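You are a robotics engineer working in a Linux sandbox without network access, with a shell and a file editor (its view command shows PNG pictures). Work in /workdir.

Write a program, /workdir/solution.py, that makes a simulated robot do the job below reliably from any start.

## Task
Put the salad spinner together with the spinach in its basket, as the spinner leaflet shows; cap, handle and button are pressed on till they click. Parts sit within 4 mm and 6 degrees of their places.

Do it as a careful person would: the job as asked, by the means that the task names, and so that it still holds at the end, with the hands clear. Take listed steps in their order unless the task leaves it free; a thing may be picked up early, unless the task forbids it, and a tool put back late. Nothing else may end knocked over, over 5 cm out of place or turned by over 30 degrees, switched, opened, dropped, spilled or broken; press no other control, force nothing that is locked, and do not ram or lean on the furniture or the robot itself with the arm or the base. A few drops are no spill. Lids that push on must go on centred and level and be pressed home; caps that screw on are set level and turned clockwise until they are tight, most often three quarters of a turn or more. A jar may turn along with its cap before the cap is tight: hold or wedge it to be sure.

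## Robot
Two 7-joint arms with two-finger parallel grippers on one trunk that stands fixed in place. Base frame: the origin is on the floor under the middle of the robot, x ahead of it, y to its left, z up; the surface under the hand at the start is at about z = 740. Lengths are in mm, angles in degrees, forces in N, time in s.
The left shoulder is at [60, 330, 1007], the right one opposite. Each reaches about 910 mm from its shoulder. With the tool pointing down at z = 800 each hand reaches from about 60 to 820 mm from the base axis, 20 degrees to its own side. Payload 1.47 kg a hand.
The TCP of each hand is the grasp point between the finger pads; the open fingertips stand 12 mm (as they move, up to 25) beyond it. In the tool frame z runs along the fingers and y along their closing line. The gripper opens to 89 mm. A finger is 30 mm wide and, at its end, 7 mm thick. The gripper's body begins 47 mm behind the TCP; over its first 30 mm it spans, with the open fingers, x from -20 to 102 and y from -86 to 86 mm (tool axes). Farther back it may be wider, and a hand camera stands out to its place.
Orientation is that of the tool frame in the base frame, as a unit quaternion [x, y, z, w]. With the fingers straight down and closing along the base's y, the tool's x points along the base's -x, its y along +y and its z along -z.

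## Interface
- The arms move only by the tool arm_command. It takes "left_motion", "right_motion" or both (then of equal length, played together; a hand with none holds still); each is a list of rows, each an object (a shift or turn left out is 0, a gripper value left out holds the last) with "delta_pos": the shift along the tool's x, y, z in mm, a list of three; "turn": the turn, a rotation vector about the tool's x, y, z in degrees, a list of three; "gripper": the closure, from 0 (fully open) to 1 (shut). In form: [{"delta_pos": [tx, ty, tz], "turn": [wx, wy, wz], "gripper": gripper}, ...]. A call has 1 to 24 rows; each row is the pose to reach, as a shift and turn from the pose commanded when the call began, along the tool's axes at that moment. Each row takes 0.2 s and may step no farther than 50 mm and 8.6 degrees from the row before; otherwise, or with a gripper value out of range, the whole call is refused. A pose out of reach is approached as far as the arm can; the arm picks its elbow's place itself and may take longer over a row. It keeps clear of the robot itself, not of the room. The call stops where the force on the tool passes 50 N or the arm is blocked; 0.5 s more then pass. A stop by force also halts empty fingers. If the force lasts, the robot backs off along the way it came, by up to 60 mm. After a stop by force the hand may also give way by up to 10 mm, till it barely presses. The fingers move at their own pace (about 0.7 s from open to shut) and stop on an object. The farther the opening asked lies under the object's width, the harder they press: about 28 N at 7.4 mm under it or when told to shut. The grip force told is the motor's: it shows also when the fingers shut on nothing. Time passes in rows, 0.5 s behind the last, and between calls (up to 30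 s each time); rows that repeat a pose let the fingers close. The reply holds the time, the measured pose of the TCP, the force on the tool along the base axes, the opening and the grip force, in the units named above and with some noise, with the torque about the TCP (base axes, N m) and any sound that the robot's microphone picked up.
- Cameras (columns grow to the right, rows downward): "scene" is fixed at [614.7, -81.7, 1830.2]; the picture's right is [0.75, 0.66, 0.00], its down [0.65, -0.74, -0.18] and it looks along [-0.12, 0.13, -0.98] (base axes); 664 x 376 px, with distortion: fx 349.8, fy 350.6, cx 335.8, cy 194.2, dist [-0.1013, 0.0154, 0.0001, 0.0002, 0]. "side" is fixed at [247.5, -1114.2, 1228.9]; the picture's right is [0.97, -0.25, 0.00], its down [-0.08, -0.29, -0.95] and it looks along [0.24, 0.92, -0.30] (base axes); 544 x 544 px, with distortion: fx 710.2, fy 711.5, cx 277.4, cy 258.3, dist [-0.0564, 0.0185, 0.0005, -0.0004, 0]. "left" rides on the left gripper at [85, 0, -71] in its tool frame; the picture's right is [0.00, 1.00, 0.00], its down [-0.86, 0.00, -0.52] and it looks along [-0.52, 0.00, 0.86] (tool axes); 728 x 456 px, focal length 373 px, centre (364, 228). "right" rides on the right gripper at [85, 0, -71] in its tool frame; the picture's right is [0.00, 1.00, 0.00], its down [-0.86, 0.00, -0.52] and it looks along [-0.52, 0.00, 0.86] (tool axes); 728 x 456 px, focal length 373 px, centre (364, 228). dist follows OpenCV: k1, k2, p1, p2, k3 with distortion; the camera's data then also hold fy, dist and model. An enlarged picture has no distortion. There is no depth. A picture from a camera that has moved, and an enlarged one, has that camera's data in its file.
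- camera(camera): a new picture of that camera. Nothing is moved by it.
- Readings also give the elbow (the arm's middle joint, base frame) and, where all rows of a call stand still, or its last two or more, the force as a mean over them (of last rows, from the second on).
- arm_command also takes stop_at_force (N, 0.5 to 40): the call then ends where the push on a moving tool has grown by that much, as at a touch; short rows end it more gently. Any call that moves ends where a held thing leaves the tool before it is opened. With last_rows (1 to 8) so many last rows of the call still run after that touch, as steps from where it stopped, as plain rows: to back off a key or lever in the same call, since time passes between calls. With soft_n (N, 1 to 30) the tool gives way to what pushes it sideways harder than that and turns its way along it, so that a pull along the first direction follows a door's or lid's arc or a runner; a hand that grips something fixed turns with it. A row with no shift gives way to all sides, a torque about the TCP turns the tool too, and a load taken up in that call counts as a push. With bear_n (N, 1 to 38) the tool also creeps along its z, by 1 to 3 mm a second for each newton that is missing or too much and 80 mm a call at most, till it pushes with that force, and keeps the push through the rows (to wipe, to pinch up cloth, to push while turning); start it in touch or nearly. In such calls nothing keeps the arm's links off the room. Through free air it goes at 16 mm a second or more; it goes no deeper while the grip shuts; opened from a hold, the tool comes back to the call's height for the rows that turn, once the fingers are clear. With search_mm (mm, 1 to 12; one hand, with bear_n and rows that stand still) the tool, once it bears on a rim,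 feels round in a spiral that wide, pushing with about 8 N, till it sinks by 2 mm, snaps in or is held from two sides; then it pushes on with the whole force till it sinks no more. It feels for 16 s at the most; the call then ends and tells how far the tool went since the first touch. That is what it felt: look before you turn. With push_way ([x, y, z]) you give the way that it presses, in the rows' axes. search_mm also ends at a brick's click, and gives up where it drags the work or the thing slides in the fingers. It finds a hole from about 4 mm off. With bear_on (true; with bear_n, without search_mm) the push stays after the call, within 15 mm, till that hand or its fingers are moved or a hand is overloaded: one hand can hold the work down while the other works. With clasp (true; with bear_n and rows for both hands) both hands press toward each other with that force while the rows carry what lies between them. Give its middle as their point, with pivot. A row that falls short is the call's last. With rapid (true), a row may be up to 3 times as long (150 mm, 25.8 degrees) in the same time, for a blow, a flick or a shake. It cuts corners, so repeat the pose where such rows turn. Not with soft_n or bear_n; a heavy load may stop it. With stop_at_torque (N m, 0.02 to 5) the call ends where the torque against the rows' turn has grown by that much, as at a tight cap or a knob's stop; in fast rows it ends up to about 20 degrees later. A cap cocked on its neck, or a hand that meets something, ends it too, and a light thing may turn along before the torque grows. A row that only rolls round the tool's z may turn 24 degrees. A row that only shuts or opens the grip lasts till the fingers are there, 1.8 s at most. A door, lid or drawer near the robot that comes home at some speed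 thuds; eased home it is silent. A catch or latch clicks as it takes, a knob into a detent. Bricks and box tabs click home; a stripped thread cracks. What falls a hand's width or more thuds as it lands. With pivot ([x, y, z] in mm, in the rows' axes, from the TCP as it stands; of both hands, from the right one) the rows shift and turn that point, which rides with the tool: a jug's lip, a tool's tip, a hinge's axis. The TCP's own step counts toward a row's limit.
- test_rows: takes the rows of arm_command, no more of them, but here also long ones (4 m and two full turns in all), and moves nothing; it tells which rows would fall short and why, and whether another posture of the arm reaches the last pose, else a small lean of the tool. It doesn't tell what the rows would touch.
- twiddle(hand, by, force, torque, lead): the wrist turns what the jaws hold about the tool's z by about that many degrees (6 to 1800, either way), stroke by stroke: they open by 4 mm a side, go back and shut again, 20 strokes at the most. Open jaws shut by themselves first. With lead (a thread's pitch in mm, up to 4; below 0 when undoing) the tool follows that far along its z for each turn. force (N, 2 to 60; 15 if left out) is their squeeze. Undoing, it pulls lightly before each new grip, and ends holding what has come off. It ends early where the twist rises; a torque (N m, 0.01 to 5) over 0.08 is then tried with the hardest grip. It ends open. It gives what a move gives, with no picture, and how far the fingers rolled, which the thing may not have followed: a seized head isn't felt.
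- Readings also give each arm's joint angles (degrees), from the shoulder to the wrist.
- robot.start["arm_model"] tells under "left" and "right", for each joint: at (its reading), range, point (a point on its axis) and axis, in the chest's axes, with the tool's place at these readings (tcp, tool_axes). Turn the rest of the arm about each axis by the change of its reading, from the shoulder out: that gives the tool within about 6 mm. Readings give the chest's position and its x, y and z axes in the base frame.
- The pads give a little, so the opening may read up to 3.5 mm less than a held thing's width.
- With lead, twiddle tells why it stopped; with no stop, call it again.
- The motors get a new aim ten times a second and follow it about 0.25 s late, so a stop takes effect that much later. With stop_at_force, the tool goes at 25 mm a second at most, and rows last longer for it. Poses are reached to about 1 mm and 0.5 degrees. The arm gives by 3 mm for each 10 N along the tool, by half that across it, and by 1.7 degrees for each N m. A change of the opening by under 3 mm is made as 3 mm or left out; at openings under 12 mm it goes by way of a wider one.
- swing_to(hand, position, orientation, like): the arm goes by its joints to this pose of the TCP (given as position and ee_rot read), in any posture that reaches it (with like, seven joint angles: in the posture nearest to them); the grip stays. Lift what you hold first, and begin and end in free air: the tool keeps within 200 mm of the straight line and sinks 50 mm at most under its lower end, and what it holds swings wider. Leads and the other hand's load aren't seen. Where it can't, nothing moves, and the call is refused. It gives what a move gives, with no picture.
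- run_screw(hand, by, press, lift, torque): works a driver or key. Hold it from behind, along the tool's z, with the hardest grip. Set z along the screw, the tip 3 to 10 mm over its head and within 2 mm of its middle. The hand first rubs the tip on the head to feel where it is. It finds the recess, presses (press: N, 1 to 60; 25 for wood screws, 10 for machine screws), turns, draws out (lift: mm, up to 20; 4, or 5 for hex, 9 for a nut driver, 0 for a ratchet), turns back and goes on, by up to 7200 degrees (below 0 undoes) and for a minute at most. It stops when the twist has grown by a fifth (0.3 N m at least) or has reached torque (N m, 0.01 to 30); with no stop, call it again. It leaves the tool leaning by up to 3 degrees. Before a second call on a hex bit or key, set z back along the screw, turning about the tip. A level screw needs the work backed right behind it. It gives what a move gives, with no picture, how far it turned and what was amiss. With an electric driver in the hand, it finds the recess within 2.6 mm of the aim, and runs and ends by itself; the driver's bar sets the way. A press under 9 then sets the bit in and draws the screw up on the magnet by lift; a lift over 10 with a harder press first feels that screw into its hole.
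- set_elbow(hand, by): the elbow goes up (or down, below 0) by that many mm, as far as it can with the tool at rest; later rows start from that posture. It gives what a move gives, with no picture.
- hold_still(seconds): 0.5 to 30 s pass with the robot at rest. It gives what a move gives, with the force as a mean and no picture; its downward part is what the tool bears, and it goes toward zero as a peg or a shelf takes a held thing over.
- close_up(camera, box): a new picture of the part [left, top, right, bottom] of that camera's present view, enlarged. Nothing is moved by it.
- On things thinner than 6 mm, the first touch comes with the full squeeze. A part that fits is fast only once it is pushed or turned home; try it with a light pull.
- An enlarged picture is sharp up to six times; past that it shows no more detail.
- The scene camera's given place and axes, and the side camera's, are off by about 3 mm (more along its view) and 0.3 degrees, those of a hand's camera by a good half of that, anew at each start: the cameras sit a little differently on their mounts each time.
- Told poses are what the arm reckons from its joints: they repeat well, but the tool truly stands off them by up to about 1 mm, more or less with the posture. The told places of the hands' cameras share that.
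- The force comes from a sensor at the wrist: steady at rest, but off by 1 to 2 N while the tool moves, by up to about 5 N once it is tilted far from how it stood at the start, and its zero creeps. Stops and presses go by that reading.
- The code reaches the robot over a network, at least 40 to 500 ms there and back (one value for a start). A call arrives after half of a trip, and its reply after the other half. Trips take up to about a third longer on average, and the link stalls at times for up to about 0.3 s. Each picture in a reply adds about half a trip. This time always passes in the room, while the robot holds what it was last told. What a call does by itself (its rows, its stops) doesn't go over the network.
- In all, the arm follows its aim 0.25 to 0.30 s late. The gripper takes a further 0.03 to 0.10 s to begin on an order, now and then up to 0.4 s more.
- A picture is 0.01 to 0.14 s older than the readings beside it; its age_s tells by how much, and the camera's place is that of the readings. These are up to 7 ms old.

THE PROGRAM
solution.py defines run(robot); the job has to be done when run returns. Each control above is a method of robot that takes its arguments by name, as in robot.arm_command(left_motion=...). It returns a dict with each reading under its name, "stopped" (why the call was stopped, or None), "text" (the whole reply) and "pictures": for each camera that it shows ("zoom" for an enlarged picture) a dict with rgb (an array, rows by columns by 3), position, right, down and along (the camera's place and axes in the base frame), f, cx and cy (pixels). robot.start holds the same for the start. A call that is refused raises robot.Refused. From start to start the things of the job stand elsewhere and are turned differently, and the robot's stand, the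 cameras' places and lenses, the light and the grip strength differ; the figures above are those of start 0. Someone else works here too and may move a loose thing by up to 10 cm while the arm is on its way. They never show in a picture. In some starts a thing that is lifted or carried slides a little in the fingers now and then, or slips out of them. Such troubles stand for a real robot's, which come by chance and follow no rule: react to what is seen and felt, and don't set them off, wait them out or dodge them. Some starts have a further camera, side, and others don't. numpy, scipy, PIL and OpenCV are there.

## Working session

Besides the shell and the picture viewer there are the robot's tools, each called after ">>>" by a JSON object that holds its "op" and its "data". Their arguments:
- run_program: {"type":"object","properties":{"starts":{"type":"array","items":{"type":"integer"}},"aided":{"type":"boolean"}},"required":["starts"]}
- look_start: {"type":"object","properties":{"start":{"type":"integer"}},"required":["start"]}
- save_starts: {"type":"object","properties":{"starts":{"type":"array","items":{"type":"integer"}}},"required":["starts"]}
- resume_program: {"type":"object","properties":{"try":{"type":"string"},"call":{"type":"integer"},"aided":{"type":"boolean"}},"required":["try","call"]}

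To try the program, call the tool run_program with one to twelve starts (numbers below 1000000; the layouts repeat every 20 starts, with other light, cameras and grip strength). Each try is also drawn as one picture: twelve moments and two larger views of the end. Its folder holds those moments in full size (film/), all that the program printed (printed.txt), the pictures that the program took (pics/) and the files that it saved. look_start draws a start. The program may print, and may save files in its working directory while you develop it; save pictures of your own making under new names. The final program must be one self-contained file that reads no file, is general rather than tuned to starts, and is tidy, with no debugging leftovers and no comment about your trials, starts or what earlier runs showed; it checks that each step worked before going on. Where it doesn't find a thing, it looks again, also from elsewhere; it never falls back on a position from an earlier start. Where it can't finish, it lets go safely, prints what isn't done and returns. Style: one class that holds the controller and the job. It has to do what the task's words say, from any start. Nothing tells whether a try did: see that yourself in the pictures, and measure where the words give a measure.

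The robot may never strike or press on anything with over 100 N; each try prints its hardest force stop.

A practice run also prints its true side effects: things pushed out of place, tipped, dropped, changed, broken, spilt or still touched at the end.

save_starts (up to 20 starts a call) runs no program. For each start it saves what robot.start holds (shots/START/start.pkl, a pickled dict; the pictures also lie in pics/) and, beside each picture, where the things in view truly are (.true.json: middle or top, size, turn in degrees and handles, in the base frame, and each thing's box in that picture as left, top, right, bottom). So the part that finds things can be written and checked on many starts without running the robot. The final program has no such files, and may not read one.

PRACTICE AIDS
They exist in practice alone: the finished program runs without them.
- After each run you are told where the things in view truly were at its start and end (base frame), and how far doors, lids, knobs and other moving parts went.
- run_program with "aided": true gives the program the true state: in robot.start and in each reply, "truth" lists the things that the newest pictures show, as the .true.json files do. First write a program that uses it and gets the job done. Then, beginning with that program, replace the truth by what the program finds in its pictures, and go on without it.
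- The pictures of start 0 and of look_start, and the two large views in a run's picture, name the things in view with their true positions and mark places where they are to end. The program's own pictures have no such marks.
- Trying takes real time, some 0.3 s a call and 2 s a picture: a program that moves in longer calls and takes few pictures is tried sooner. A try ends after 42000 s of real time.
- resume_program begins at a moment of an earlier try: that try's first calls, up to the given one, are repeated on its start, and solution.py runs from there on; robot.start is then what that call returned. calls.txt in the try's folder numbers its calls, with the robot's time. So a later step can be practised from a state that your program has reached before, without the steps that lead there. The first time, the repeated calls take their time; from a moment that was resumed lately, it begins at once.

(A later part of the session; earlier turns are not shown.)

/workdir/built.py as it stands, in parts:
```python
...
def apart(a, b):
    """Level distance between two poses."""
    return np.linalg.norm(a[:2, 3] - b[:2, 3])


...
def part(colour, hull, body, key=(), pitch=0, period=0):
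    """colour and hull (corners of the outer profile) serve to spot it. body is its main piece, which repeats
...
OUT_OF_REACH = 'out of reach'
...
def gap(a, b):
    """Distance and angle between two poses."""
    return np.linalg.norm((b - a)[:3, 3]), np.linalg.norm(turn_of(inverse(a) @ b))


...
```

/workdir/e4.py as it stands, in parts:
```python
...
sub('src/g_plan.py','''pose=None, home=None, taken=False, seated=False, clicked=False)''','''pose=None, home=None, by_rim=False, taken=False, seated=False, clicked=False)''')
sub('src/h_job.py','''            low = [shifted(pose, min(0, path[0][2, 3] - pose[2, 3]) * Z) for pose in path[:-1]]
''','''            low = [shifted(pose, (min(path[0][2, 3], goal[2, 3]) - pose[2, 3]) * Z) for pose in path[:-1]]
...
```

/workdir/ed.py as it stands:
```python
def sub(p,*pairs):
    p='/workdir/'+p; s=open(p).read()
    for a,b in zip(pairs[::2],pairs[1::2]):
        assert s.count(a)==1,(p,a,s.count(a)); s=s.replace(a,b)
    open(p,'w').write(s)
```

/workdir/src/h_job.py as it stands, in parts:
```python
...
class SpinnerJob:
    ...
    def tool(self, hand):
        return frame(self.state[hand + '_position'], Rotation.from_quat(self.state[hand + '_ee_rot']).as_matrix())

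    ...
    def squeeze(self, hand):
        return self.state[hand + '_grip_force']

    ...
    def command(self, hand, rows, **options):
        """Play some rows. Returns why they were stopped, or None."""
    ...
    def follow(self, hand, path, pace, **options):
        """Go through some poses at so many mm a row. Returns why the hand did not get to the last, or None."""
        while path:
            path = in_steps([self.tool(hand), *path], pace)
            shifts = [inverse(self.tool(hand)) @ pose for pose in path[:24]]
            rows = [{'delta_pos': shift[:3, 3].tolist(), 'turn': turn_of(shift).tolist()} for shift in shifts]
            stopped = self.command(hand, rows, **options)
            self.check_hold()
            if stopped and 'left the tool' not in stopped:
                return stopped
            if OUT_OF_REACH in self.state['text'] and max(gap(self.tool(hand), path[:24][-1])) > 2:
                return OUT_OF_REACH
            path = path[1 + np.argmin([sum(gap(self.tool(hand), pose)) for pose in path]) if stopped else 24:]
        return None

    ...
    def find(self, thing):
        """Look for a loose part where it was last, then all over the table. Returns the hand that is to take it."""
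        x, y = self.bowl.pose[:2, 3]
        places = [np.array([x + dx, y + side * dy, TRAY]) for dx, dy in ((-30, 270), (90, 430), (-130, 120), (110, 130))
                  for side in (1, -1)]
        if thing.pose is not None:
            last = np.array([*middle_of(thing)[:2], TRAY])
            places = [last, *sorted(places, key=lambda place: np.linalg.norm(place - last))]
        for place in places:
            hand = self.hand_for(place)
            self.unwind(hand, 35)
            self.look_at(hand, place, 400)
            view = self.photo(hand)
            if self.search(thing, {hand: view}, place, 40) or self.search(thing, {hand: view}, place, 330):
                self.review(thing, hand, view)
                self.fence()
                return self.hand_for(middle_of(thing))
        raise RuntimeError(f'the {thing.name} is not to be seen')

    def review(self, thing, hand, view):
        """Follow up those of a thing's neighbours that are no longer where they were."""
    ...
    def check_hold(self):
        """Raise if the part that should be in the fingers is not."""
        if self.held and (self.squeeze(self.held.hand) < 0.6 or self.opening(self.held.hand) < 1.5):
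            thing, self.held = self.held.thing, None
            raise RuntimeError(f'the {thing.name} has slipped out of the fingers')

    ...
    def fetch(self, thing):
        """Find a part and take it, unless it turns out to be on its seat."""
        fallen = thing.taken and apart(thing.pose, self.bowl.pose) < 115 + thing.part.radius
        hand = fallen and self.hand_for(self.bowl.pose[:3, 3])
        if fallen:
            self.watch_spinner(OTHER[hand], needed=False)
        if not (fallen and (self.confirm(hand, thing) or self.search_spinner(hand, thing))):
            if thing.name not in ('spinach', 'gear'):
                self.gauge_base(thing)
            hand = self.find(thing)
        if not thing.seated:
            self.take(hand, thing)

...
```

```bash
cd /workdir && sed -n 50,90p runs/038_start231/log.txt | cut -c1-220; cat src/a_geometry.py src/c_parts.py
```

```text
  SPOTS identify button #16 10 0.96@681,-394 
  MEASURE pose_near identify button #16 score 0.83 z 742.6 err [-0.2  0.3 -1.4] yaw 0.0 lean 0.1/0 true [681.0, -394.0, 759.0]
19 32s r hand_for/park/travel 14 [ 603.7 -274.  1038.8] yaw 90 lean 24 F [-0.4 -0.6 -0.7] o 88.7 0.1 J 1 13 -6 91 25 78 80 
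20 34s l gauge_base/look_at/travel 9 [ 603.9  -13.6 1006.2] yaw 150 lean 21 F [ 0.1 -0.1  0.9] o 88.7 0.0 J 26 18 8 96 -4 46 5 
  MEASURE inspect gauge_base bowl #17 score 0.67 z 741.0 err [ 0.6 -0.6  0.5] yaw 0.0 lean 0.0/0 true [602.0, -12.0, 788.0]
22 36s l find/look_at/travel 7 [ 666.4  201.6 1039.2] yaw 180 lean 31 F [-0.5 -0.4  0.9] o 88.7 0.0 J 17 7 -4 108 -11 35 21 
  SPOTS search basket #18 40 0.93@703,200 
  SPOTS identify basket #19 10 0.94@703,200 
  MEASURE pose_near identify basket #19 score 0.69 z 743.7 err [ 0.8 -1.2 -0.3] yaw 0.0 lean 0.0/0 true [702.0, 202.0, 780.0]
  SPOTS review spinach #18 5 0.95@672,326 z 744.0 err [-0.4 -1.7 -0. ] yaw 0.0 lean 0.0/0 true [673.0, 328.0, 764.0]
  SPOTS review spinach #18 5 0.93@739,349 z 744.0 err [-0.1 -0.7 -0. ] yaw 0.0 lean 0.0/0 true [740.0, 350.0, 764.0]
  SPOTS review spinach #18 5 0.84@542,156 z 744.0 err [-0.4 -3.7  0. ] yaw 0.0 lean 0.0/0 true [543.0, 160.0, 764.0]
  SPOTS review disc #18 5 1.00@564,299 
25 39s l take/hover/travel 6 [704.3 199.8 867. ] yaw 150 lean 0 F [ 0.1 -0.3  0.6] o 88.7 0.0 J 9 43 3 72 -3 65 -17 
26 41s l fetch/take/hover/travel/set_fingers 1 [703.9 200.6 865.8] yaw 150 lean 0 F [-0.1  0.1  0. ] o 29.4 0.0 J 9 43 4 72 -2 65 -17 
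27 42s l take/hover/travel/feel 3 [702.6 200.9 854.8] yaw 150 lean 0 F [0.1 0.  0. ] o 29.4 0.1 J 9 43 4 74 -2 63 -17 
  MEASURE inspect hover basket #20 score 0.66 z 743.8 err [ 0.7 -0.4 -0.2] yaw 0.0 lean 0.2/0 true [702.0, 202.0, 780.0]
29 44s l fetch/take 2 [702.4 201.4 851.7] yaw 150 lean 0 F [ 0.  -0.4  0.1] o 29.4 0.1 J 9 43 4 74 -2 63 -17 
30 49s l fetch/take/feel 24 [703.  201.8 792.2] yaw 150 lean 0 F [ 0.2 -0.1  0. ] o 29.4 0.1 J 9 48 3 76 -3 56 -17 
31 51s l fetch/take/feel 8 [702.5 201.8 772.3] yaw 150 lean 0 F [-0.2  0.   0.4] o 29.4 0.0 J 9 49 3 77 -3 53 -17 
32 52s l fetch/take/grasp/set_fingers 1 [702.8 201.9 772.8] yaw 150 lean 1 F [ 0.2 -0.2  1. ] o 21.1 28.0 J 9 49 3 77 -3 53 -17 
33 53s l fetch/take/rise 1 [702.6 201.7 780.4] yaw 150 lean 0 F [ 0.  -0.1 -0.1] o 21.1 0.0 J 9 48 3 77 -3 54 -17 
PRINT Trying again: the basket has slipped out of the fingers.
34 55s l gauge_base/look_at/travel 5 [703.2 202.2 878.7] yaw 150 lean 0 F [ 0.  -0.1 -0.7] o 21.1 28.2 J 9 42 4 72 -3 66 -17 
35 58s l gauge_base/look_at/travel 9 [ 603.9  -14.3 1005.5] yaw 120 lean 21 F [-0.1 -0.4  0. ] o 21.1 27.9 J 13 20 19 92 5 50 -32 
36 59s l fetch/gauge_base/look_at/travel/set_fingers 1 [ 603.6  -14.8 1005.7] yaw 120 lean 21 F [-0.1 -0.5  0.7] o 88.7 0.0 J 13 20 19 92 5 50 -32 
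  MEASURE inspect gauge_base bowl #21 score 0.62 z 740.3 err [ 0.8 -0.5 -0.2] yaw 0.0 lean 0.1/0 true [602.0, -12.0, 788.0]
38 62s l find/look_at/travel 8 [ 671.4  220.5 1038.9] yaw 150 lean 31 F [-0.3 -0.5  1.4] o 88.7 0.0 J -2 8 10 107 17 37 -33 
  SPOTS search basket #22 40 0.06@670,237 
  SPOTS search basket #22 330 0.68@601,-16 0.24@717,387 0.20@505,178 0.16@877,107 0.16@664,-111 
  SPOTS identify basket #23 10 0.22@717,387 
  MEASURE pose_near identify basket #23 score -0.01 z 744.0 err [114.9 403.5  -4. ] yaw 0.0 lean 0.1/0 true [602.0, -12.0, 784.0]
  MEASURE pose_near identify basket #23 score 0.10 z 781.0 err [114.8 403.   24.6] yaw 0.0 lean 40.0/0 true [602.0, -12.0, 784.0]
  MEASURE pose_near identify basket #23 score 0.04 z 816.0 err [112.3 392.6  -4. ] yaw 0.0 lean 178.9/0 true [602.0, -12.0, 784.0]
41 65s l find/look_at/travel 3 [ 681.3  135.6 1038.9] yaw 150 lean 31 F [-0.3 -0.8  1.1] o 88.7 0.1 J 5 13 11 100 8 37 -19 
  SPOTS search basket #24 40 0.08@744,86 
  SPOTS search basket #24 330 0.76@602,-12 0.40@679,-199 0.23@878,106 0.19@506,-117 0.15@681,303 
  SPOTS identify basket #25 10 0.25@878,106 
  MEASURE pose_near identify basket #25 score 0.06 z 744.0 err [272.3 120.3  -4. ] yaw 0.0 lean 0.0/0 true [602.0, -12.0, 784.0]
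  MEASURE pose_near identify basket #25 score 0.13 z 781.1 err [269.7 125.   24.6] yaw 0.0 lean 40.2/0 true [602.0, -12.0, 784.0]
  MEASURE pose_near identify basket #25 score 0.12 z 816.2 err [282.1 110.7  -3.8] yaw 0.0 lean 178.7/0 true [602.0, -12.0, 784.0]
import re
from functools import cache
from itertools import product
from types import SimpleNamespace as Record

import cv2
import numpy as np
from scipy import ndimage
from scipy.spatial.transform import Rotation

# ------------------------------------------------------------------ geometry

X, Y, Z = np.eye(3)


def unit(v):
    return v / np.maximum(np.linalg.norm(v, axis=-1, keepdims=True), 1e-12)


def turn(vector):
    """Rotation matrix of a rotation vector in degrees."""
    return Rotation.from_rotvec(vector, degrees=True).as_matrix()


def turn_of(matrix):
    return Rotation.from_matrix(matrix[:3, :3]).as_rotvec(degrees=True)


def frame(place=(0, 0, 0), axes=np.eye(3)):
    pose = np.eye(4)
    pose[:3, :3], pose[:3, 3] = axes, place
    return pose


def upright(place, yaw=0.0):
    return frame(place, turn(yaw * Z))


def inverse(pose):
    return frame(-pose[:3, :3].T @ pose[:3, 3], pose[:3, :3].T)


def apply(pose, points):
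    return np.asarray(points, float) @ pose[:3, :3].T + pose[:3, 3]


def shifted(pose, by):
    return frame(pose[:3, 3] + by, pose[:3, :3])


def bearing(v):
    return np.degrees(np.arctan2(v[1], v[0]))


def heading(angle):
    return np.array([np.cos(np.radians(angle)), np.sin(np.radians(angle)), 0.0])


def wrap(angle, period=360.0):
    return (angle + period / 2) % period - period / 2


def lean(pose):
    """Angle between a thing's own axis and the vertical."""
    return np.degrees(np.arccos(np.clip(pose[2, 2], -1, 1)))


def apart(a, b):
    """Level distance between two poses."""
    return np.linalg.norm(a[:2, 3] - b[:2, 3])
# ---------------------------------------------------------------- the parts

def rounded(radius, top, fillet):
    """Profile of a rounded upper edge and of the top behind it."""
    return [*((radius + fillet * (np.cos(a) - 1), top + fillet * (np.sin(a) - 1))
              for a in np.linspace(0, np.pi / 2, 5)), (0, top)]


def toothed(teeth, tip, root, height):
    return loft([(0, 0), (tip, 0), (tip, height), (0, height)], cogs(teeth, root / tip, 0.9 / tip, 1.9 / tip))


def part(colour, hull, body, key=(), pitch=0, period=0):
    """colour and hull (corners of the outer profile) serve to spot it. body is its main piece, which repeats
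    every pitch degrees; key holds the pieces that tell its turn, which repeats every period degrees."""
    points = np.vstack([piece.points for piece in (*body, *key)])
    return Record(colour=colour, hull=np.array(hull, float), body=body, key=list(key), shape=[*body, *key],
                  pitch=pitch, period=period, radius=np.hypot(*points.T[:2]).max(), height=points[:, 2].max(),
                  cloud=points[np.unique(np.round(points / 1.5), axis=0, return_index=True)[1]])


FINE = ring(96)
SOCKET, AXLE, CRANK = -50.0, 42.0, 21.0

PARTS = {
    'bowl': part('white', [(16, 4), (16, 8)], [
        loft([(0, 4), (16, 4), (16, 8), (5, 8), (5, 18.8), (1.5, 24), (0, 24)]),
        loft([(86, 94.5), (86, 95), (83.5, 95), (83.5, 94.5)], FINE)]),
    'basket': part('green', [(58, 0), (74, 72)], [
        loft([(5.7, 0), (58, 0), (73, 66), (74, 72), (71, 72), (55.5, 3), (10.5, 3), (10.5, 14.3), (5.7, 14.3),
              (5.7, 0)], FINE)]),
    'spinach': part('leaf', [(20, 8), (20, 30), (12, 40)], [loft([(0, 0), (14, 0), (20, 6), *rounded(20, 40, 8)])]),
    'disc': part('white', [(75, 6), (75, 8)], [
        loft([(0, 0), (67.4, 0), (69.3, 4), (69.3, 6), (75, 6), (75, 8), (12, 8), (12, 18), (7, 18), (7, 22),
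              (6, 23), (0, 23)], FINE)], [
        loft([(4, 23), (4, 39), (2, 43), (0, 43)], SQUARE)], period=90),
    'lid': part('green', [(89, 6), (89, 10)], [
        loft([(7.8, 6), (79, 0), (81, 4), (81, 6), (89, 6), (89, 9), (88, 10), (7.8, 10), (7.8, 6)], FINE)], [
        loft([(16.5, 10), (14.5, 10), (14.5, 25.2), (13.7, 26), (9.5, 26), (9.5, 10)], at=(SOCKET, 0)),
        loft([(7, 10), (5, 10), (5, 24), (3.5, 24), (3.5, 30.5), (2, 33), (0, 33)], at=(AXLE, 0))], period=360),
    'gear': part('orange', [(12, 0), (12, 16)], [toothed(12, 13, 10.4, 16)], [
        loft([(6.5, 16), (4.45, 16), (4.45, 0), (6.5, 0)], SQUARE, solid=False)], pitch=30, period=90),
    'wheel': part('white', [(29.5, 13)], [
        toothed(30, 30.7, 28.1, 13), loft([(7.5, 13), (5.5, 13), (5.5, 0)], solid=False)], [
        loft([(5.5, 13), (3.5, 13), (3.5, 24.4), (2, 27), (0, 27)], at=(CRANK, 0))], pitch=12, period=360),
    'cap': part('black', [(9.5, 0), (9.5, 14)], [loft([(0, 0), (9.5, 0), *rounded(9.5, 15, 2)])]),
    'handle': part('green', [(14, 6), (14, 18)], [
        loft([(0, 0), (9, 0), (9, 18.6), (11.5, 22.8), *rounded(11.5, 36, 4)])]),
    'button': part('red', [(9, 0), (13, 20), (13, 28)], [
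        loft([(0, 0), (7, 0), (9, 2.7), (9, 20), (13, 20), *rounded(13, 30, 2.7)])]),
}
BOWL_FROM_ASIDE = part('white', [], [
    loft([(0, 0), (62, 0), (73, 10), (80, 32), (86, 95), (83.5, 95), (83.5, 94.5)], FINE, solid=False)])
```

```bash
cd /workdir && for f in runs/02[3-9]*/log.txt runs/03*/log.txt; do grep -B2 -A3 "has slipped out" $f | grep -v DROP | grep -E "^[0-9]+ |slipped" | sed -E 's/ \[[^]]*\] yaw [-0-9]+ lean [0-9]+//; s/ J( -?[0-9]+){7}//' | cut -c1-200 | awk -v f=$f 'BEGIN{} {print}' > /tmp/x; if [ -s /tmp/x ] && ! grep -q "^DROP" $f; then echo == $f; cat /tmp/x; fi; done | head -150
```

```text
== runs/023_start1/log.txt
195 353s r put/travel 6 F [-0.9  0.   0.1] o 23.1 27.7 
196 356s r put/travel 13 F [-0.6  0.   0.1] o 0.0 22.8 ['heard: thud, thud', 'stopped in row 10 (right hand): the held thing left the tool; the commanded pose is now the measured one']
PRINT Trying again: the gear has slipped out of the fingers.
197 358s r gauge_base/look_at/travel 2 F [-0.6  0.2  0.1] o 0.0 22.6 ['heard: thud']
198 360s r gauge_base/look_at/travel 5 F [-0.8  0.6 -0.1] o 0.0 22.7 
199 361s r gauge_base/look_at/travel/set_fingers 1 F [-0.4  0.3  0.3] o 88.8 0.1 
== runs/023_start3/log.txt
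34 67s l put/travel 5 F [ 0.1 -0.1 -0.8] o 20.8 27.5 
35 69s l put/travel 7 F [ 0.3  0.2 -0.1] o 0.0 23.0 ['stopped in row 7 (left hand): the held thing left the tool; the commanded pose is now the measured one']
PRINT Trying again: the basket has slipped out of the fingers.
36 70s l gauge_base/look_at/travel 2 F [-0.1  0.   0. ] o 0.0 22.9 
37 72s l gauge_base/look_at/travel 4 F [ 0.4  0.  -0.4] o 0.0 22.9 
38 74s l gauge_base/look_at/travel/set_fingers 1 F [ 0.2  0.2 -0.2] o 88.7 0.0 
== runs/023_start4/log.txt
34 60s l take/rise 3 F [-0.8 -0.1 -1.1] o 21.8 27.4 
35 62s l put/travel 5 F [-0.6  0.3  0.3] o 0.0 22.7 ['stopped in row 5 (left hand): the held thing left the tool; the commanded pose is now the measured one']
PRINT Trying again: the basket has slipped out of the fingers.
36 63s l gauge_base/look_at/travel 2 F [-0.4  0.5 -0.2] o 0.0 22.6 
37 65s l gauge_base/look_at/travel 9 F [ 0.1 -0.2 -0.1] o 0.0 22.5 
38 67s l gauge_base/look_at/travel/set_fingers 1 F [-0.2 -0.2  0. ] o 88.7 0.1 
259 459s r put/travel 7 F [ 0.4 -0.3  0.2] o 18.7 27.2 
260 461s r put/travel 11 F [ 0.5 -0.3  0.3] o 0.0 22.5 ['heard: thud, thud, thud', 'stopped in row 10 (right hand): the held thing left the tool; the commanded pose is now the measured one']
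PRINT Trying again: the cap has slipped out of the fingers.
261 463s r gauge_base/look_at/travel 2 F [ 0.1 -0.3  0.2] o 0.0 22.3 
262 465s r gauge_base/look_at/travel 9 F [ 0.3 -0.2 -0.7] o 0.0 22.9 
263 467s r gauge_base/look_at/travel/set_fingers 1 F [-0.2  0.  -0.1] o 88.7 0.0 
== runs/026_start3/log.txt
62 117s l put/travel 1 F [ 0.   0.2 -0.2] o 38.1 2.6 
63 120s l put/travel 12 F [-0.2 -0.1 -0.5] o 37.2 0.0 ['heard: thud', 'stopped in row 12 (left hand): the held thing left the tool; the commanded pose is now the measured one']
PRINT Trying again: the spinach has slipped out of the fingers.
64 122s l count_spinach/look_at/travel 3 F [0.1 0.  0.1] o 37.2 0.1 
65 124s l count_spinach/look_at/travel 6 F [ 0.   0.  -0.3] o 37.2 0.0 
66 126s l confirm/count_spinach/look_at/travel/set_fingers 1 F [ 0.1 -0.1 -0.1] o 88.3 0.3 
108 204s l put/travel 1 F [ 0.  -0.1 -0.1] o 38.1 3.1 
109 206s l put/travel 17 F [ 0.4 -0.8  0.4] o 36.3 0.0 ['stopped in row 8 (left hand): the held thing left the tool; the commanded pose is now the measured one']
PRINT Trying again: the spinach has slipped out of the fingers.
110 208s l find/look_at/travel 4 F [ 0.3 -0.3 -0.4] o 36.3 0.1 
111 210s l find/look_at/travel 6 F [-0.3  0.   0. ] o 36.3 0.1 
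112 212s l find/look_at/travel/set_fingers 1 F [ 0.  -0.2  0.1] o 88.3 0.1 
== runs/026_start8/log.txt
143 223s l put/travel 1 F [ 0.3 -0.3 -0.6] o 8.1 27.7 
144 224s l put/travel 16 F [0.1 0.  0.5] o 0.0 22.7 ['stopped in row 6 (left hand): the held thing left the tool; the commanded pose is now the measured one']
PRINT Trying again: the disc has slipped out of the fingers.
145 226s l gauge_base/look_at/travel 3 F [ 0.1 -0.1  0.3] o 0.0 22.6 
146 228s l gauge_base/look_at/travel 7 F [ 0.3  0.2 -0.1] o 0.0 22.9 
147 229s l gauge_base/look_at/travel/set_fingers 1 F [ 0.6  0.2 -0.1] o 88.7 0.1 
163 252s l put/travel 1 F [-0.3  0.1 -0.4] o 8.1 27.8 
164 254s l put/travel 14 F [-0.1 -0.4 -0.3] o 0.0 22.6 ['stopped in row 8 (left hand): the held thing left the tool; the commanded pose is now the measured one']
PRINT Trying again: the disc has slipped out of the fingers.
165 256s l gauge_base/look_at/travel 2 F [ 0.2 -0.2  0. ] o 0.0 22.5 
166 258s l gauge_base/look_at/travel 6 F [-0.4 -0.6  0.3] o 0.0 22.5 
167 259s l gauge_base/look_at/travel/set_fingers 1 F [-0.3 -0.6  0.1] o 88.4 0.0 
257 390s r put/travel 1 F [ 0.7 -0.7  0. ] o 6.7 27.2 
258 392s r put/travel 22 F [ 0.3 -0.8 -0.4] o 0.0 21.0 ['stopped in row 6 (right hand): the held thing left the tool; the commanded pose is now the measured one']
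PRINT Trying again: the wheel has slipped out of the fingers.
259 393s r gauge_base/look_at/travel 2 F [ 0.9 -0.6 -0.1] o 0.0 20.6 
260 394s r gauge_base/look_at/travel 6 F [ 0.7  0.1 -0.1] o 0.0 21.3 
261 396s r gauge_base/look_at/travel/set_fingers 1 F [ 0.9  0.2 -0.2] o 88.7 0.1 
== runs/036_start204/log.txt
33 58s l fetch/take/rise 3 F [ 0.  -0.2  0.1] o 16.0 2.3 
34 58s l put/travel 1 F [ 0.  -0.2  0.1] o 0.0 22.8 ['stopped in row 1 (left hand): the held thing left the tool; the commanded pose is now the measured one']
PRINT Trying again: the basket has slipped out of the fingers.
35 60s l gauge_base/look_at/travel 5 F [-0.1 -0.1 -0.1] o 0.0 22.7 
36 63s l gauge_base/look_at/travel 8 F [ 0.  -0.3  0.1] o 0.0 22.4 
37 64s l fetch/gauge_base/look_at/travel/set_fingers 1 F [ 0.2 -0.2 -0.1] o 88.8 0.1 
158 274s l put/travel 1 F [-0.1 -0.4 -0.9] o 8.0 27.6 
159 276s l put/travel 16 F [ 0.  -0.2 -0.1] o 0.0 22.3 ['stopped in row 5 (left hand): the held thing left the tool; the commanded pose is now the measured one']
PRINT Trying again: the disc has slipped out of the fingers.
160 277s l gauge_base/look_at/travel 3 F [-0.1 -0.3 -0.5] o 0.0 22.8 
161 280s l gauge_base/look_at/travel 12 F [-0.1 -0.4 -0.4] o 0.0 22.7 
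162 282s l fetch/gauge_base/look_at/travel/set_fingers 1 F [-0.1 -0.4 -0.2] o 88.8 0.1 
255 445s r fetch/take/rise 3 F [ 0.1 -0.2  0. ] o 6.8 28.1 
256 446s r put/travel 1 F [ 0.  -0.1  0. ] o 7.2 0.1 
PRINT Trying again: the wheel has slipped out of the fingers.
257 446s r gauge_base/look_at/travel 5 F [-0.4 -0.4  0.8] o 0.0 21.0 ['stopped in row 1 (right hand): the held thing left the tool; the commanded pose is now the measured one']
258 448s r gauge_base/look_at/travel 5 F [-0.1 -0.1  0.3] o 0.0 21.4 
259 451s r gauge_base/look_at/travel 9 F [-0.1  0.   0.3] o 0.0 21.2 
== runs/036_start206/log.txt
143 233s l fetch/take/rise 3 F [-0.1  0.5 -0.7] o 8.0 28.0 
144 235s l put/travel 15 F [-0.6  0.5 -0.1] o 0.0 22.4 ['stopped in row 7 (left hand): the held thing left the tool; the commanded pose is now the measured one']
PRINT Trying again: the disc has slipped out of the fingers.
146 236s l confirm/look_at/travel 1 F [-0.2  0.4 -0.2] o 0.0 22.4 
147 238s l confirm/look_at/travel 7 F [-0.7  0.2  0. ] o 0.0 22.5 
== runs/038_start229/log.txt
155 261s l fetch/take/rise 2 F [ 0.5  0.1 -0.6] o 8.1 28.3 
156 264s l put/travel 15 F [ 0.7 -0.1  0.2] o 0.0 23.7 ['stopped in row 13 (left hand): the held thing left the tool; the commanded pose is now the measured one']
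PRINT Trying again: the disc has slipped out of the fingers.
158 267s l confirm/look_at/travel 4 F [ 0.5 -0.1  0.3] o 0.0 22.1 
159 268s l confirm/look_at/travel/set_fingers 1 F [0.7 0.  0.2] o 88.8 0.1 
== runs/038_start231/log.txt
32 52s l fetch/take/grasp/set_fingers 1 F [ 0.2 -0.2  1. ] o 21.1 28.0 
33 53s l fetch/take/rise 1 F [ 0.  -0.1 -0.1] o 21.1 0.0 
PRINT Trying again: the basket has slipped out of the fingers.
34 55s l gauge_base/look_at/travel 5 F [ 0.  -0.1 -0.7] o 21.1 28.2 
35 58s l gauge_base/look_at/travel 9 F [-0.1 -0.4  0. ] o 21.1 27.9 
36 59s l fetch/gauge_base/look_at/travel/set_fingers 1 F [-0.1 -0.5  0.7] o 88.7 0.0 
```

```bash
cd /workdir && cat ed.py && python3 - <<'E'
from ed import sub
sub('src/h_job.py',
'''            stopped = self.command(hand, rows, **options)
            self.check_hold()
            if stopped and 'left the tool' not in stopped:
                return stopped
            if OUT_OF_REACH in self.state['text'] and max(gap(self.tool(hand), path[:24][-1])) > 2:
                return OUT_OF_REACH
''','''            stopped = self.command(hand, rows, **options)
            short = OUT_OF_REACH in self.state['text'] and max(gap(self.tool(hand), path[:24][-1])) > 2
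            self.check_hold()
            if stopped and 'left the tool' not in stopped:
                return stopped
            if short:
                return OUT_OF_REACH
''',
'''        """Raise if the part that should be in the fingers is not."""
        if self.held and (''','''        """Raise if the part that should be in the fingers is not. A slack grip is read a second time."""
        if self.held and self.squeeze(self.held.hand) < 0.6:
            self.state.update(self.robot.hold_still(seconds=1))
        if self.held and (''',
'''        raise RuntimeError(f'the {thing.name} is not to be seen')

    def review''','''        thing.pose = None
        raise RuntimeError(f'the {thing.name} is not to be seen')

    def review''',
'''        fallen = thing.taken and apart(thing.pose, self.bowl.pose) < 115 + thing.part.radius
''','''        fallen = thing.taken and (thing.pose is None or apart(thing.pose, self.bowl.pose) < 115 + thing.part.radius)
''')
E
cat src/b_shapes.py src/d_vision.py
```

```text
def sub(p,*pairs):
    p='/workdir/'+p; s=open(p).read()
    for a,b in zip(pairs[::2],pairs[1::2]):
        assert s.count(a)==1,(p,a,s.count(a)); s=s.replace(a,b)
    open(p,'w').write(s)


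# -------------------------------------------------------------- shape models

GRAIN = 0.25


def ring(sides, start=0.0):
    return np.array([heading(start + 360 * i / sides)[:2] for i in range(sides)])


def cogs(teeth, root, tip_width, root_width):
    """Outline of a gear of tip radius 1 that has a tooth on its x axis."""
    tooth = np.array([[root, -root_width], [1, -tip_width], [1, tip_width], [root, root_width]])
    return np.vstack([tooth @ turn(360 * i / teeth * Z)[:2, :2].T for i in range(teeth)])


SQUARE = ring(4, 45) * np.sqrt(2)


def loft(profile, outline=ring(48), at=(0, 0), spacing=0.6, solid=True):
    """A body swept from an outline, scaled by a profile of (radius, height) that runs up its outside.

    It holds points along all edges of its mesh with the normals of the two faces that meet there,
    and a raster of its section for tests of what it hides."""
    profile, centre = np.array(profile, float), np.array([*at, 0.0])
    grid = np.dstack([profile[:, :1] * outline[:, 0], profile[:, :1] * outline[:, 1],
                      np.repeat(profile[:, 1:], len(outline), 1)])
    beside = np.roll(grid, -1, 1)
    normals = unit(np.cross(beside[1:] - grid[:-1], grid[1:] - beside[:-1]))
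    edges = [(grid[1:-1], beside[1:-1], normals[:-1], normals[1:]),
             (grid[:-1], grid[1:], np.roll(normals, 1, 1), normals)]
    start, end, one, other = (np.vstack([e[k].reshape(-1, 3) for e in edges]) for k in range(4))
    count = np.ceil(np.linalg.norm(end - start, axis=1) / spacing).astype(int)
    edge = np.repeat(np.arange(len(count)), count)
    share = np.concatenate([(np.arange(n) + 0.5) / max(n, 1) for n in count])[:, None]
    floor = profile[:, 1].min()
    corners = np.round((profile - [0, floor]) / GRAIN).astype(np.int32)
    section = cv2.fillPoly(np.zeros(corners.max(0)[::-1] + 2, np.uint8), [corners], int(solid))
    dense = np.vstack([np.linspace(a, b, 12) for a, b in zip(outline, np.roll(outline, -1, 0))])
    return Record(points=start[edge] + share * (end - start)[edge] + centre, along=unit(end - start)[edge],
                  one=one[edge], other=other[edge], centre=centre, floor=floor,
                  section=cv2.erode(section, np.ones((3, 3), np.uint8)) > 0,
                  angles=np.arctan2(dense[:, 1], dense[:, 0]), radii=np.linalg.norm(dense, axis=1))


def inside(body, points):
    local = points - body.centre
    row = np.round((local[..., 2] - body.floor) / GRAIN).astype(int)
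    reach = np.hypot(local[..., 0], local[..., 1])
    near = (row >= 0) & (row < body.section.shape[0]) & (reach < body.section.shape[1] * GRAIN * body.radii.max())
    scale = np.interp(np.arctan2(local[near][:, 1], local[near][:, 0]), body.angles, body.radii, period=2 * np.pi)
    column = np.minimum(np.round(reach[near] / scale / GRAIN).astype(int), body.section.shape[1] - 1)
    near[near] = body.section[row[near], column]
    return near


def fingertip(opening):
    """How far the fingertips stand beyond the TCP."""
    return np.sqrt(55.0 ** 2 - (opening / 2 - 9) ** 2) - 30.0


def finger_boxes(opening):
    """The finger on the tool's +y side as boxes (low corner, high corner)."""
    half, tip = opening / 2, fingertip(opening)
    return np.array([[[-15.5, half, tip - 40], [15.5, half + 6.5, tip]],
                     [[-9, half + 6, tip - 55], [9, half + 14, tip - 8]],
                     [[-14, half + 1, tip - 75], [14, half + 17, tip - 40]]])


def hidden(view, points, bodies):
    """Which points the given (shape, pose) pairs or the fingers hide from a view."""
    steps = np.concatenate([np.arange(0.8, 20, 0.8), np.arange(20, 130, 1.8)])
    rays = points[:, None] + unit(view.origin - points)[:, None] * steps[:, None]
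    covered = np.zeros(len(points), bool)
    for shape, pose in bodies:
        local = apply(inverse(pose), rays)
        for body in shape:
            covered |= inside(body, local).any(1)
    return covered | behind_fingers(view, points)


def behind_fingers(view, points, margin=1.2):
    covered = np.zeros(points.shape[:-1], bool)
    if view.tool is None:
        return covered
    eye = apply(inverse(view.tool), view.origin)
    way = apply(inverse(view.tool), points) - eye + 1e-6
    for box in finger_boxes(view.opening):
        for side in (1, -1):
            low, high = np.sort(box * [1, side, 1], 0)
            a, b = (low - margin - eye) / way, (high + margin - eye) / way
            enter, leave = np.minimum(a, b).max(-1), np.maximum(a, b).min(-1)
            covered |= (enter < leave) & (enter < 1) & (leave > 0)
    return covered


def contour(view, shape, pose, others=(), most=500):
    """The points of a shape's outlines and creases that a view shows, and their directions."""
    eye = apply(inverse(pose), view.origin)
    points, along = [], []
    for body in shape:
        sight = unit(eye - body.points)
        a, b = (sight * body.one).sum(1), (sight * body.other).sum(1)
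        sharp = (body.one * body.other).sum(1) < 0.78
        keep = ((a * b < 0) | (sharp & (a > 0) & (b > 0))) & (np.abs((sight * body.along).sum(1)) < 0.97)
        points.append(body.points[keep])
        along.append(body.along[keep])
    points, along = np.vstack(points), np.vstack(along)
    shown = np.flatnonzero(in_picture(view, project(view, apply(pose, points)), 6))
    shown = shown[np.linspace(0, len(shown) - 1, min(len(shown), most)).astype(int)]
    shown = shown[~hidden(view, apply(pose, points[shown]), [(shape, pose), *others])]
    return points[shown], along[shown]


# -------------------------------------------------------------------- vision

LENS = frame([85, 0, -71], turn(-31.1 * Y) @ turn(90 * Z))
LENS_SLANT, FOCAL, PICTURE = 31.1, 373.4, np.array([728, 456])


def make_view(picture, tool, opening, mount=LENS, balance=np.ones(3)):
    """A hand camera's picture with the hand's state; balance corrects its colours."""
    camera = tool @ mount
    return Record(rgb=np.float32(picture['rgb'][..., :3] * balance), axes=camera[:3, :3].T, origin=camera[:3, 3],
                  tool=tool, opening=opening, focal=picture['f'],
                  centre=np.array([picture['cx'], picture['cy']]) - 0.5, cache={})


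def project(view, points):
    local = (points - view.origin) @ view.axes.T
    return local[..., :2] / np.maximum(local[..., 2:], 1.0) * view.focal + view.centre


def in_picture(view, pixels, border=1):
    rows, columns = view.rgb.shape[:2]
    return ((pixels >= border) & (pixels <= [columns - 1 - border, rows - 1 - border])).all(-1)


def pixels_per_mm(view, point):
    return view.focal / max((point - view.origin) @ view.axes[2], 1.0)


def sample(image, pixels):
    """Bilinear samples of an image at pixels of any shape."""
    flat = pixels.reshape(-1, 2).astype(np.float32)
    padded = np.resize(flat, (-(-len(flat) // 1024), 1024, 2)) if len(flat) else np.zeros((1, 1024, 2), np.float32)
    values = cv2.remap(image, padded, None, cv2.INTER_LINEAR, borderMode=cv2.BORDER_REPLICATE)
    return values.reshape(-1, *image.shape[2:])[:len(flat)].reshape(*pixels.shape[:-1], *image.shape[2:])


def smooth(view, blur):
    """The picture, blurred, on a scale that gives edges in the shade their due."""
    return cv2.GaussianBlur(16 * np.sqrt(view.rgb + 8), (0, 0), blur)


def tensor(view, blur):
    """Products of the colour gradients: xx, xy, yy."""
    blur = 1.25 ** round(np.log(max(blur, 1.0)) / np.log(1.25))
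    if blur not in view.cache:
        gy, gx = np.gradient(smooth(view, blur) * blur, axis=(0, 1))
        view.cache[blur] = np.dstack([(gx * gx).sum(2), (gx * gy).sum(2), (gy * gy).sum(2)]).astype(np.float32)
    return view.cache[blur]


def edge_normals(view, points, along):
    way = unit(project(view, points + 0.1 * along) - project(view, points))
    return np.stack([-way[..., 1], way[..., 0]], -1)


def edge_score(view, points, along, blur, faint=2.0):
    """How well the picture's edges run along the given ones (about -1 to 1), averaged over the last axis."""
    pixels, n = project(view, points), edge_normals(view, points, along)
    t = sample(tensor(view, blur), pixels)
    total = t[..., 0] + t[..., 2]
    across = t[..., 0] * n[..., 0] ** 2 + 2 * t[..., 1] * n[..., 0] * n[..., 1] + t[..., 2] * n[..., 1] ** 2
    strength = np.sqrt(total) / (np.sqrt(total) + faint)
    score = strength * (2 * (across / (total + 1e-6)) ** 2 - 0.75) / 1.25
    return np.where(in_picture(view, pixels), score, 0).mean(-1)


def nearest_edges(view, image, pixels, normals, reach):
    """Offset along each normal to the clearest edge within reach, and that edge's strength."""
    offsets = np.arange(-np.ceil(reach) - 2, np.ceil(reach) + 3)
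    line = pixels[:, None] + normals[:, None] * offsets[:, None]
    side = 1.5 * normals[:, None, ::-1] * [1, -1]
    colours = (sample(image, line - side) + sample(image, line) + sample(image, line + side)) / 3
    slope = np.linalg.norm(colours[:, 2:] - colours[:, :-2], axis=2) / 2
    before, middle, after = slope[:, :-2], slope[:, 1:-1], slope[:, 2:]
    crest = (middle >= before) & (middle > after) & in_picture(view, line[:, 2:-2])
    merit = crest * np.sqrt(middle) * np.exp(-0.7 * (offsets[2:-2] / reach) ** 2)
    row, best = np.arange(len(pixels)), merit.argmax(1)
    a, b, c = before[row, best], middle[row, best], after[row, best]
    fraction = np.clip(0.5 * (a - c) / np.minimum(a - 2 * b + c, -1e-6), -0.5, 0.5)
    return offsets[2:-2][best] + fraction, b * crest[row, best]


def nudged(pose, change, axes):
    """A pose shifted along and turned about the given axes, at its own origin."""
    return frame(pose[:3, 3] + axes @ change[:3], turn(axes @ change[3:]) @ pose[:3, :3])


def fit(view, shape, guess, spread, others=(), axes=np.eye(3), reach=2.0):
    """Fit a shape to the edges in a view.

    spread: how far the guess may be off (three shifts, three turns, in the given axes);
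    reach: how far from the guess, in mm, edges are sought."""
    spread, image, change = np.maximum(np.array(spread, float), 1e-3), smooth(view, 1.0), np.zeros(6)
    for narrowing in (1, 0.7, 0.45, 0.3, 0.2, 0.12):
        pose = nudged(guess, change, axes)
        points, along = contour(view, shape, pose, others)
        if len(points) < 12:
            break
        world = apply(pose, points)
        pixels, normals = project(view, world), edge_normals(view, world, along @ pose[:3, :3].T)
        span = max(2.5, reach * narrowing * pixels_per_mm(view, world.mean(0)))
        gaps, strength = nearest_edges(view, image, pixels, normals, span)
        probes = [apply(nudged(guess, change + 0.01 * step, axes), points) for step in np.eye(6)]
        slopes = np.stack([((project(view, p) - pixels) * normals).sum(1) / 0.01 for p in probes], 1)
        trust = np.clip((strength - 0.5) / 2.0, 0, 1) * 150 / max(len(points), 150) / span ** 2
        step = np.zeros(6)
        for cut in (1.5, 1.0, 0.7, 0.7):
            weight = trust * np.clip(1 - ((gaps - slopes @ step) / (cut * span)) ** 2, 0, 1) ** 2
            normal = slopes.T @ (slopes * weight[:, None]) + np.diag(spread ** -2)
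            step = np.linalg.solve(normal, slopes.T @ (weight * gaps) - change / spread ** 2)
        change += step
    return nudged(guess, change, axes)


def agreement(view, shape, pose, others=(), shifts=np.zeros((1, 3)), blur=0.2):
    """The edge score of a shape at a pose, for each of some shifts; blur in mm. Short outlines count less."""
    points, along = contour(view, shape, pose, others, most=160)
    if len(points) < 12:
        return np.zeros(len(shifts))
    world = apply(pose, points)
    blur *= pixels_per_mm(view, world.mean(0))
    return edge_score(view, world + shifts[:, None], along @ pose[:3, :3].T, blur) * min(1, len(points) / 45)
```

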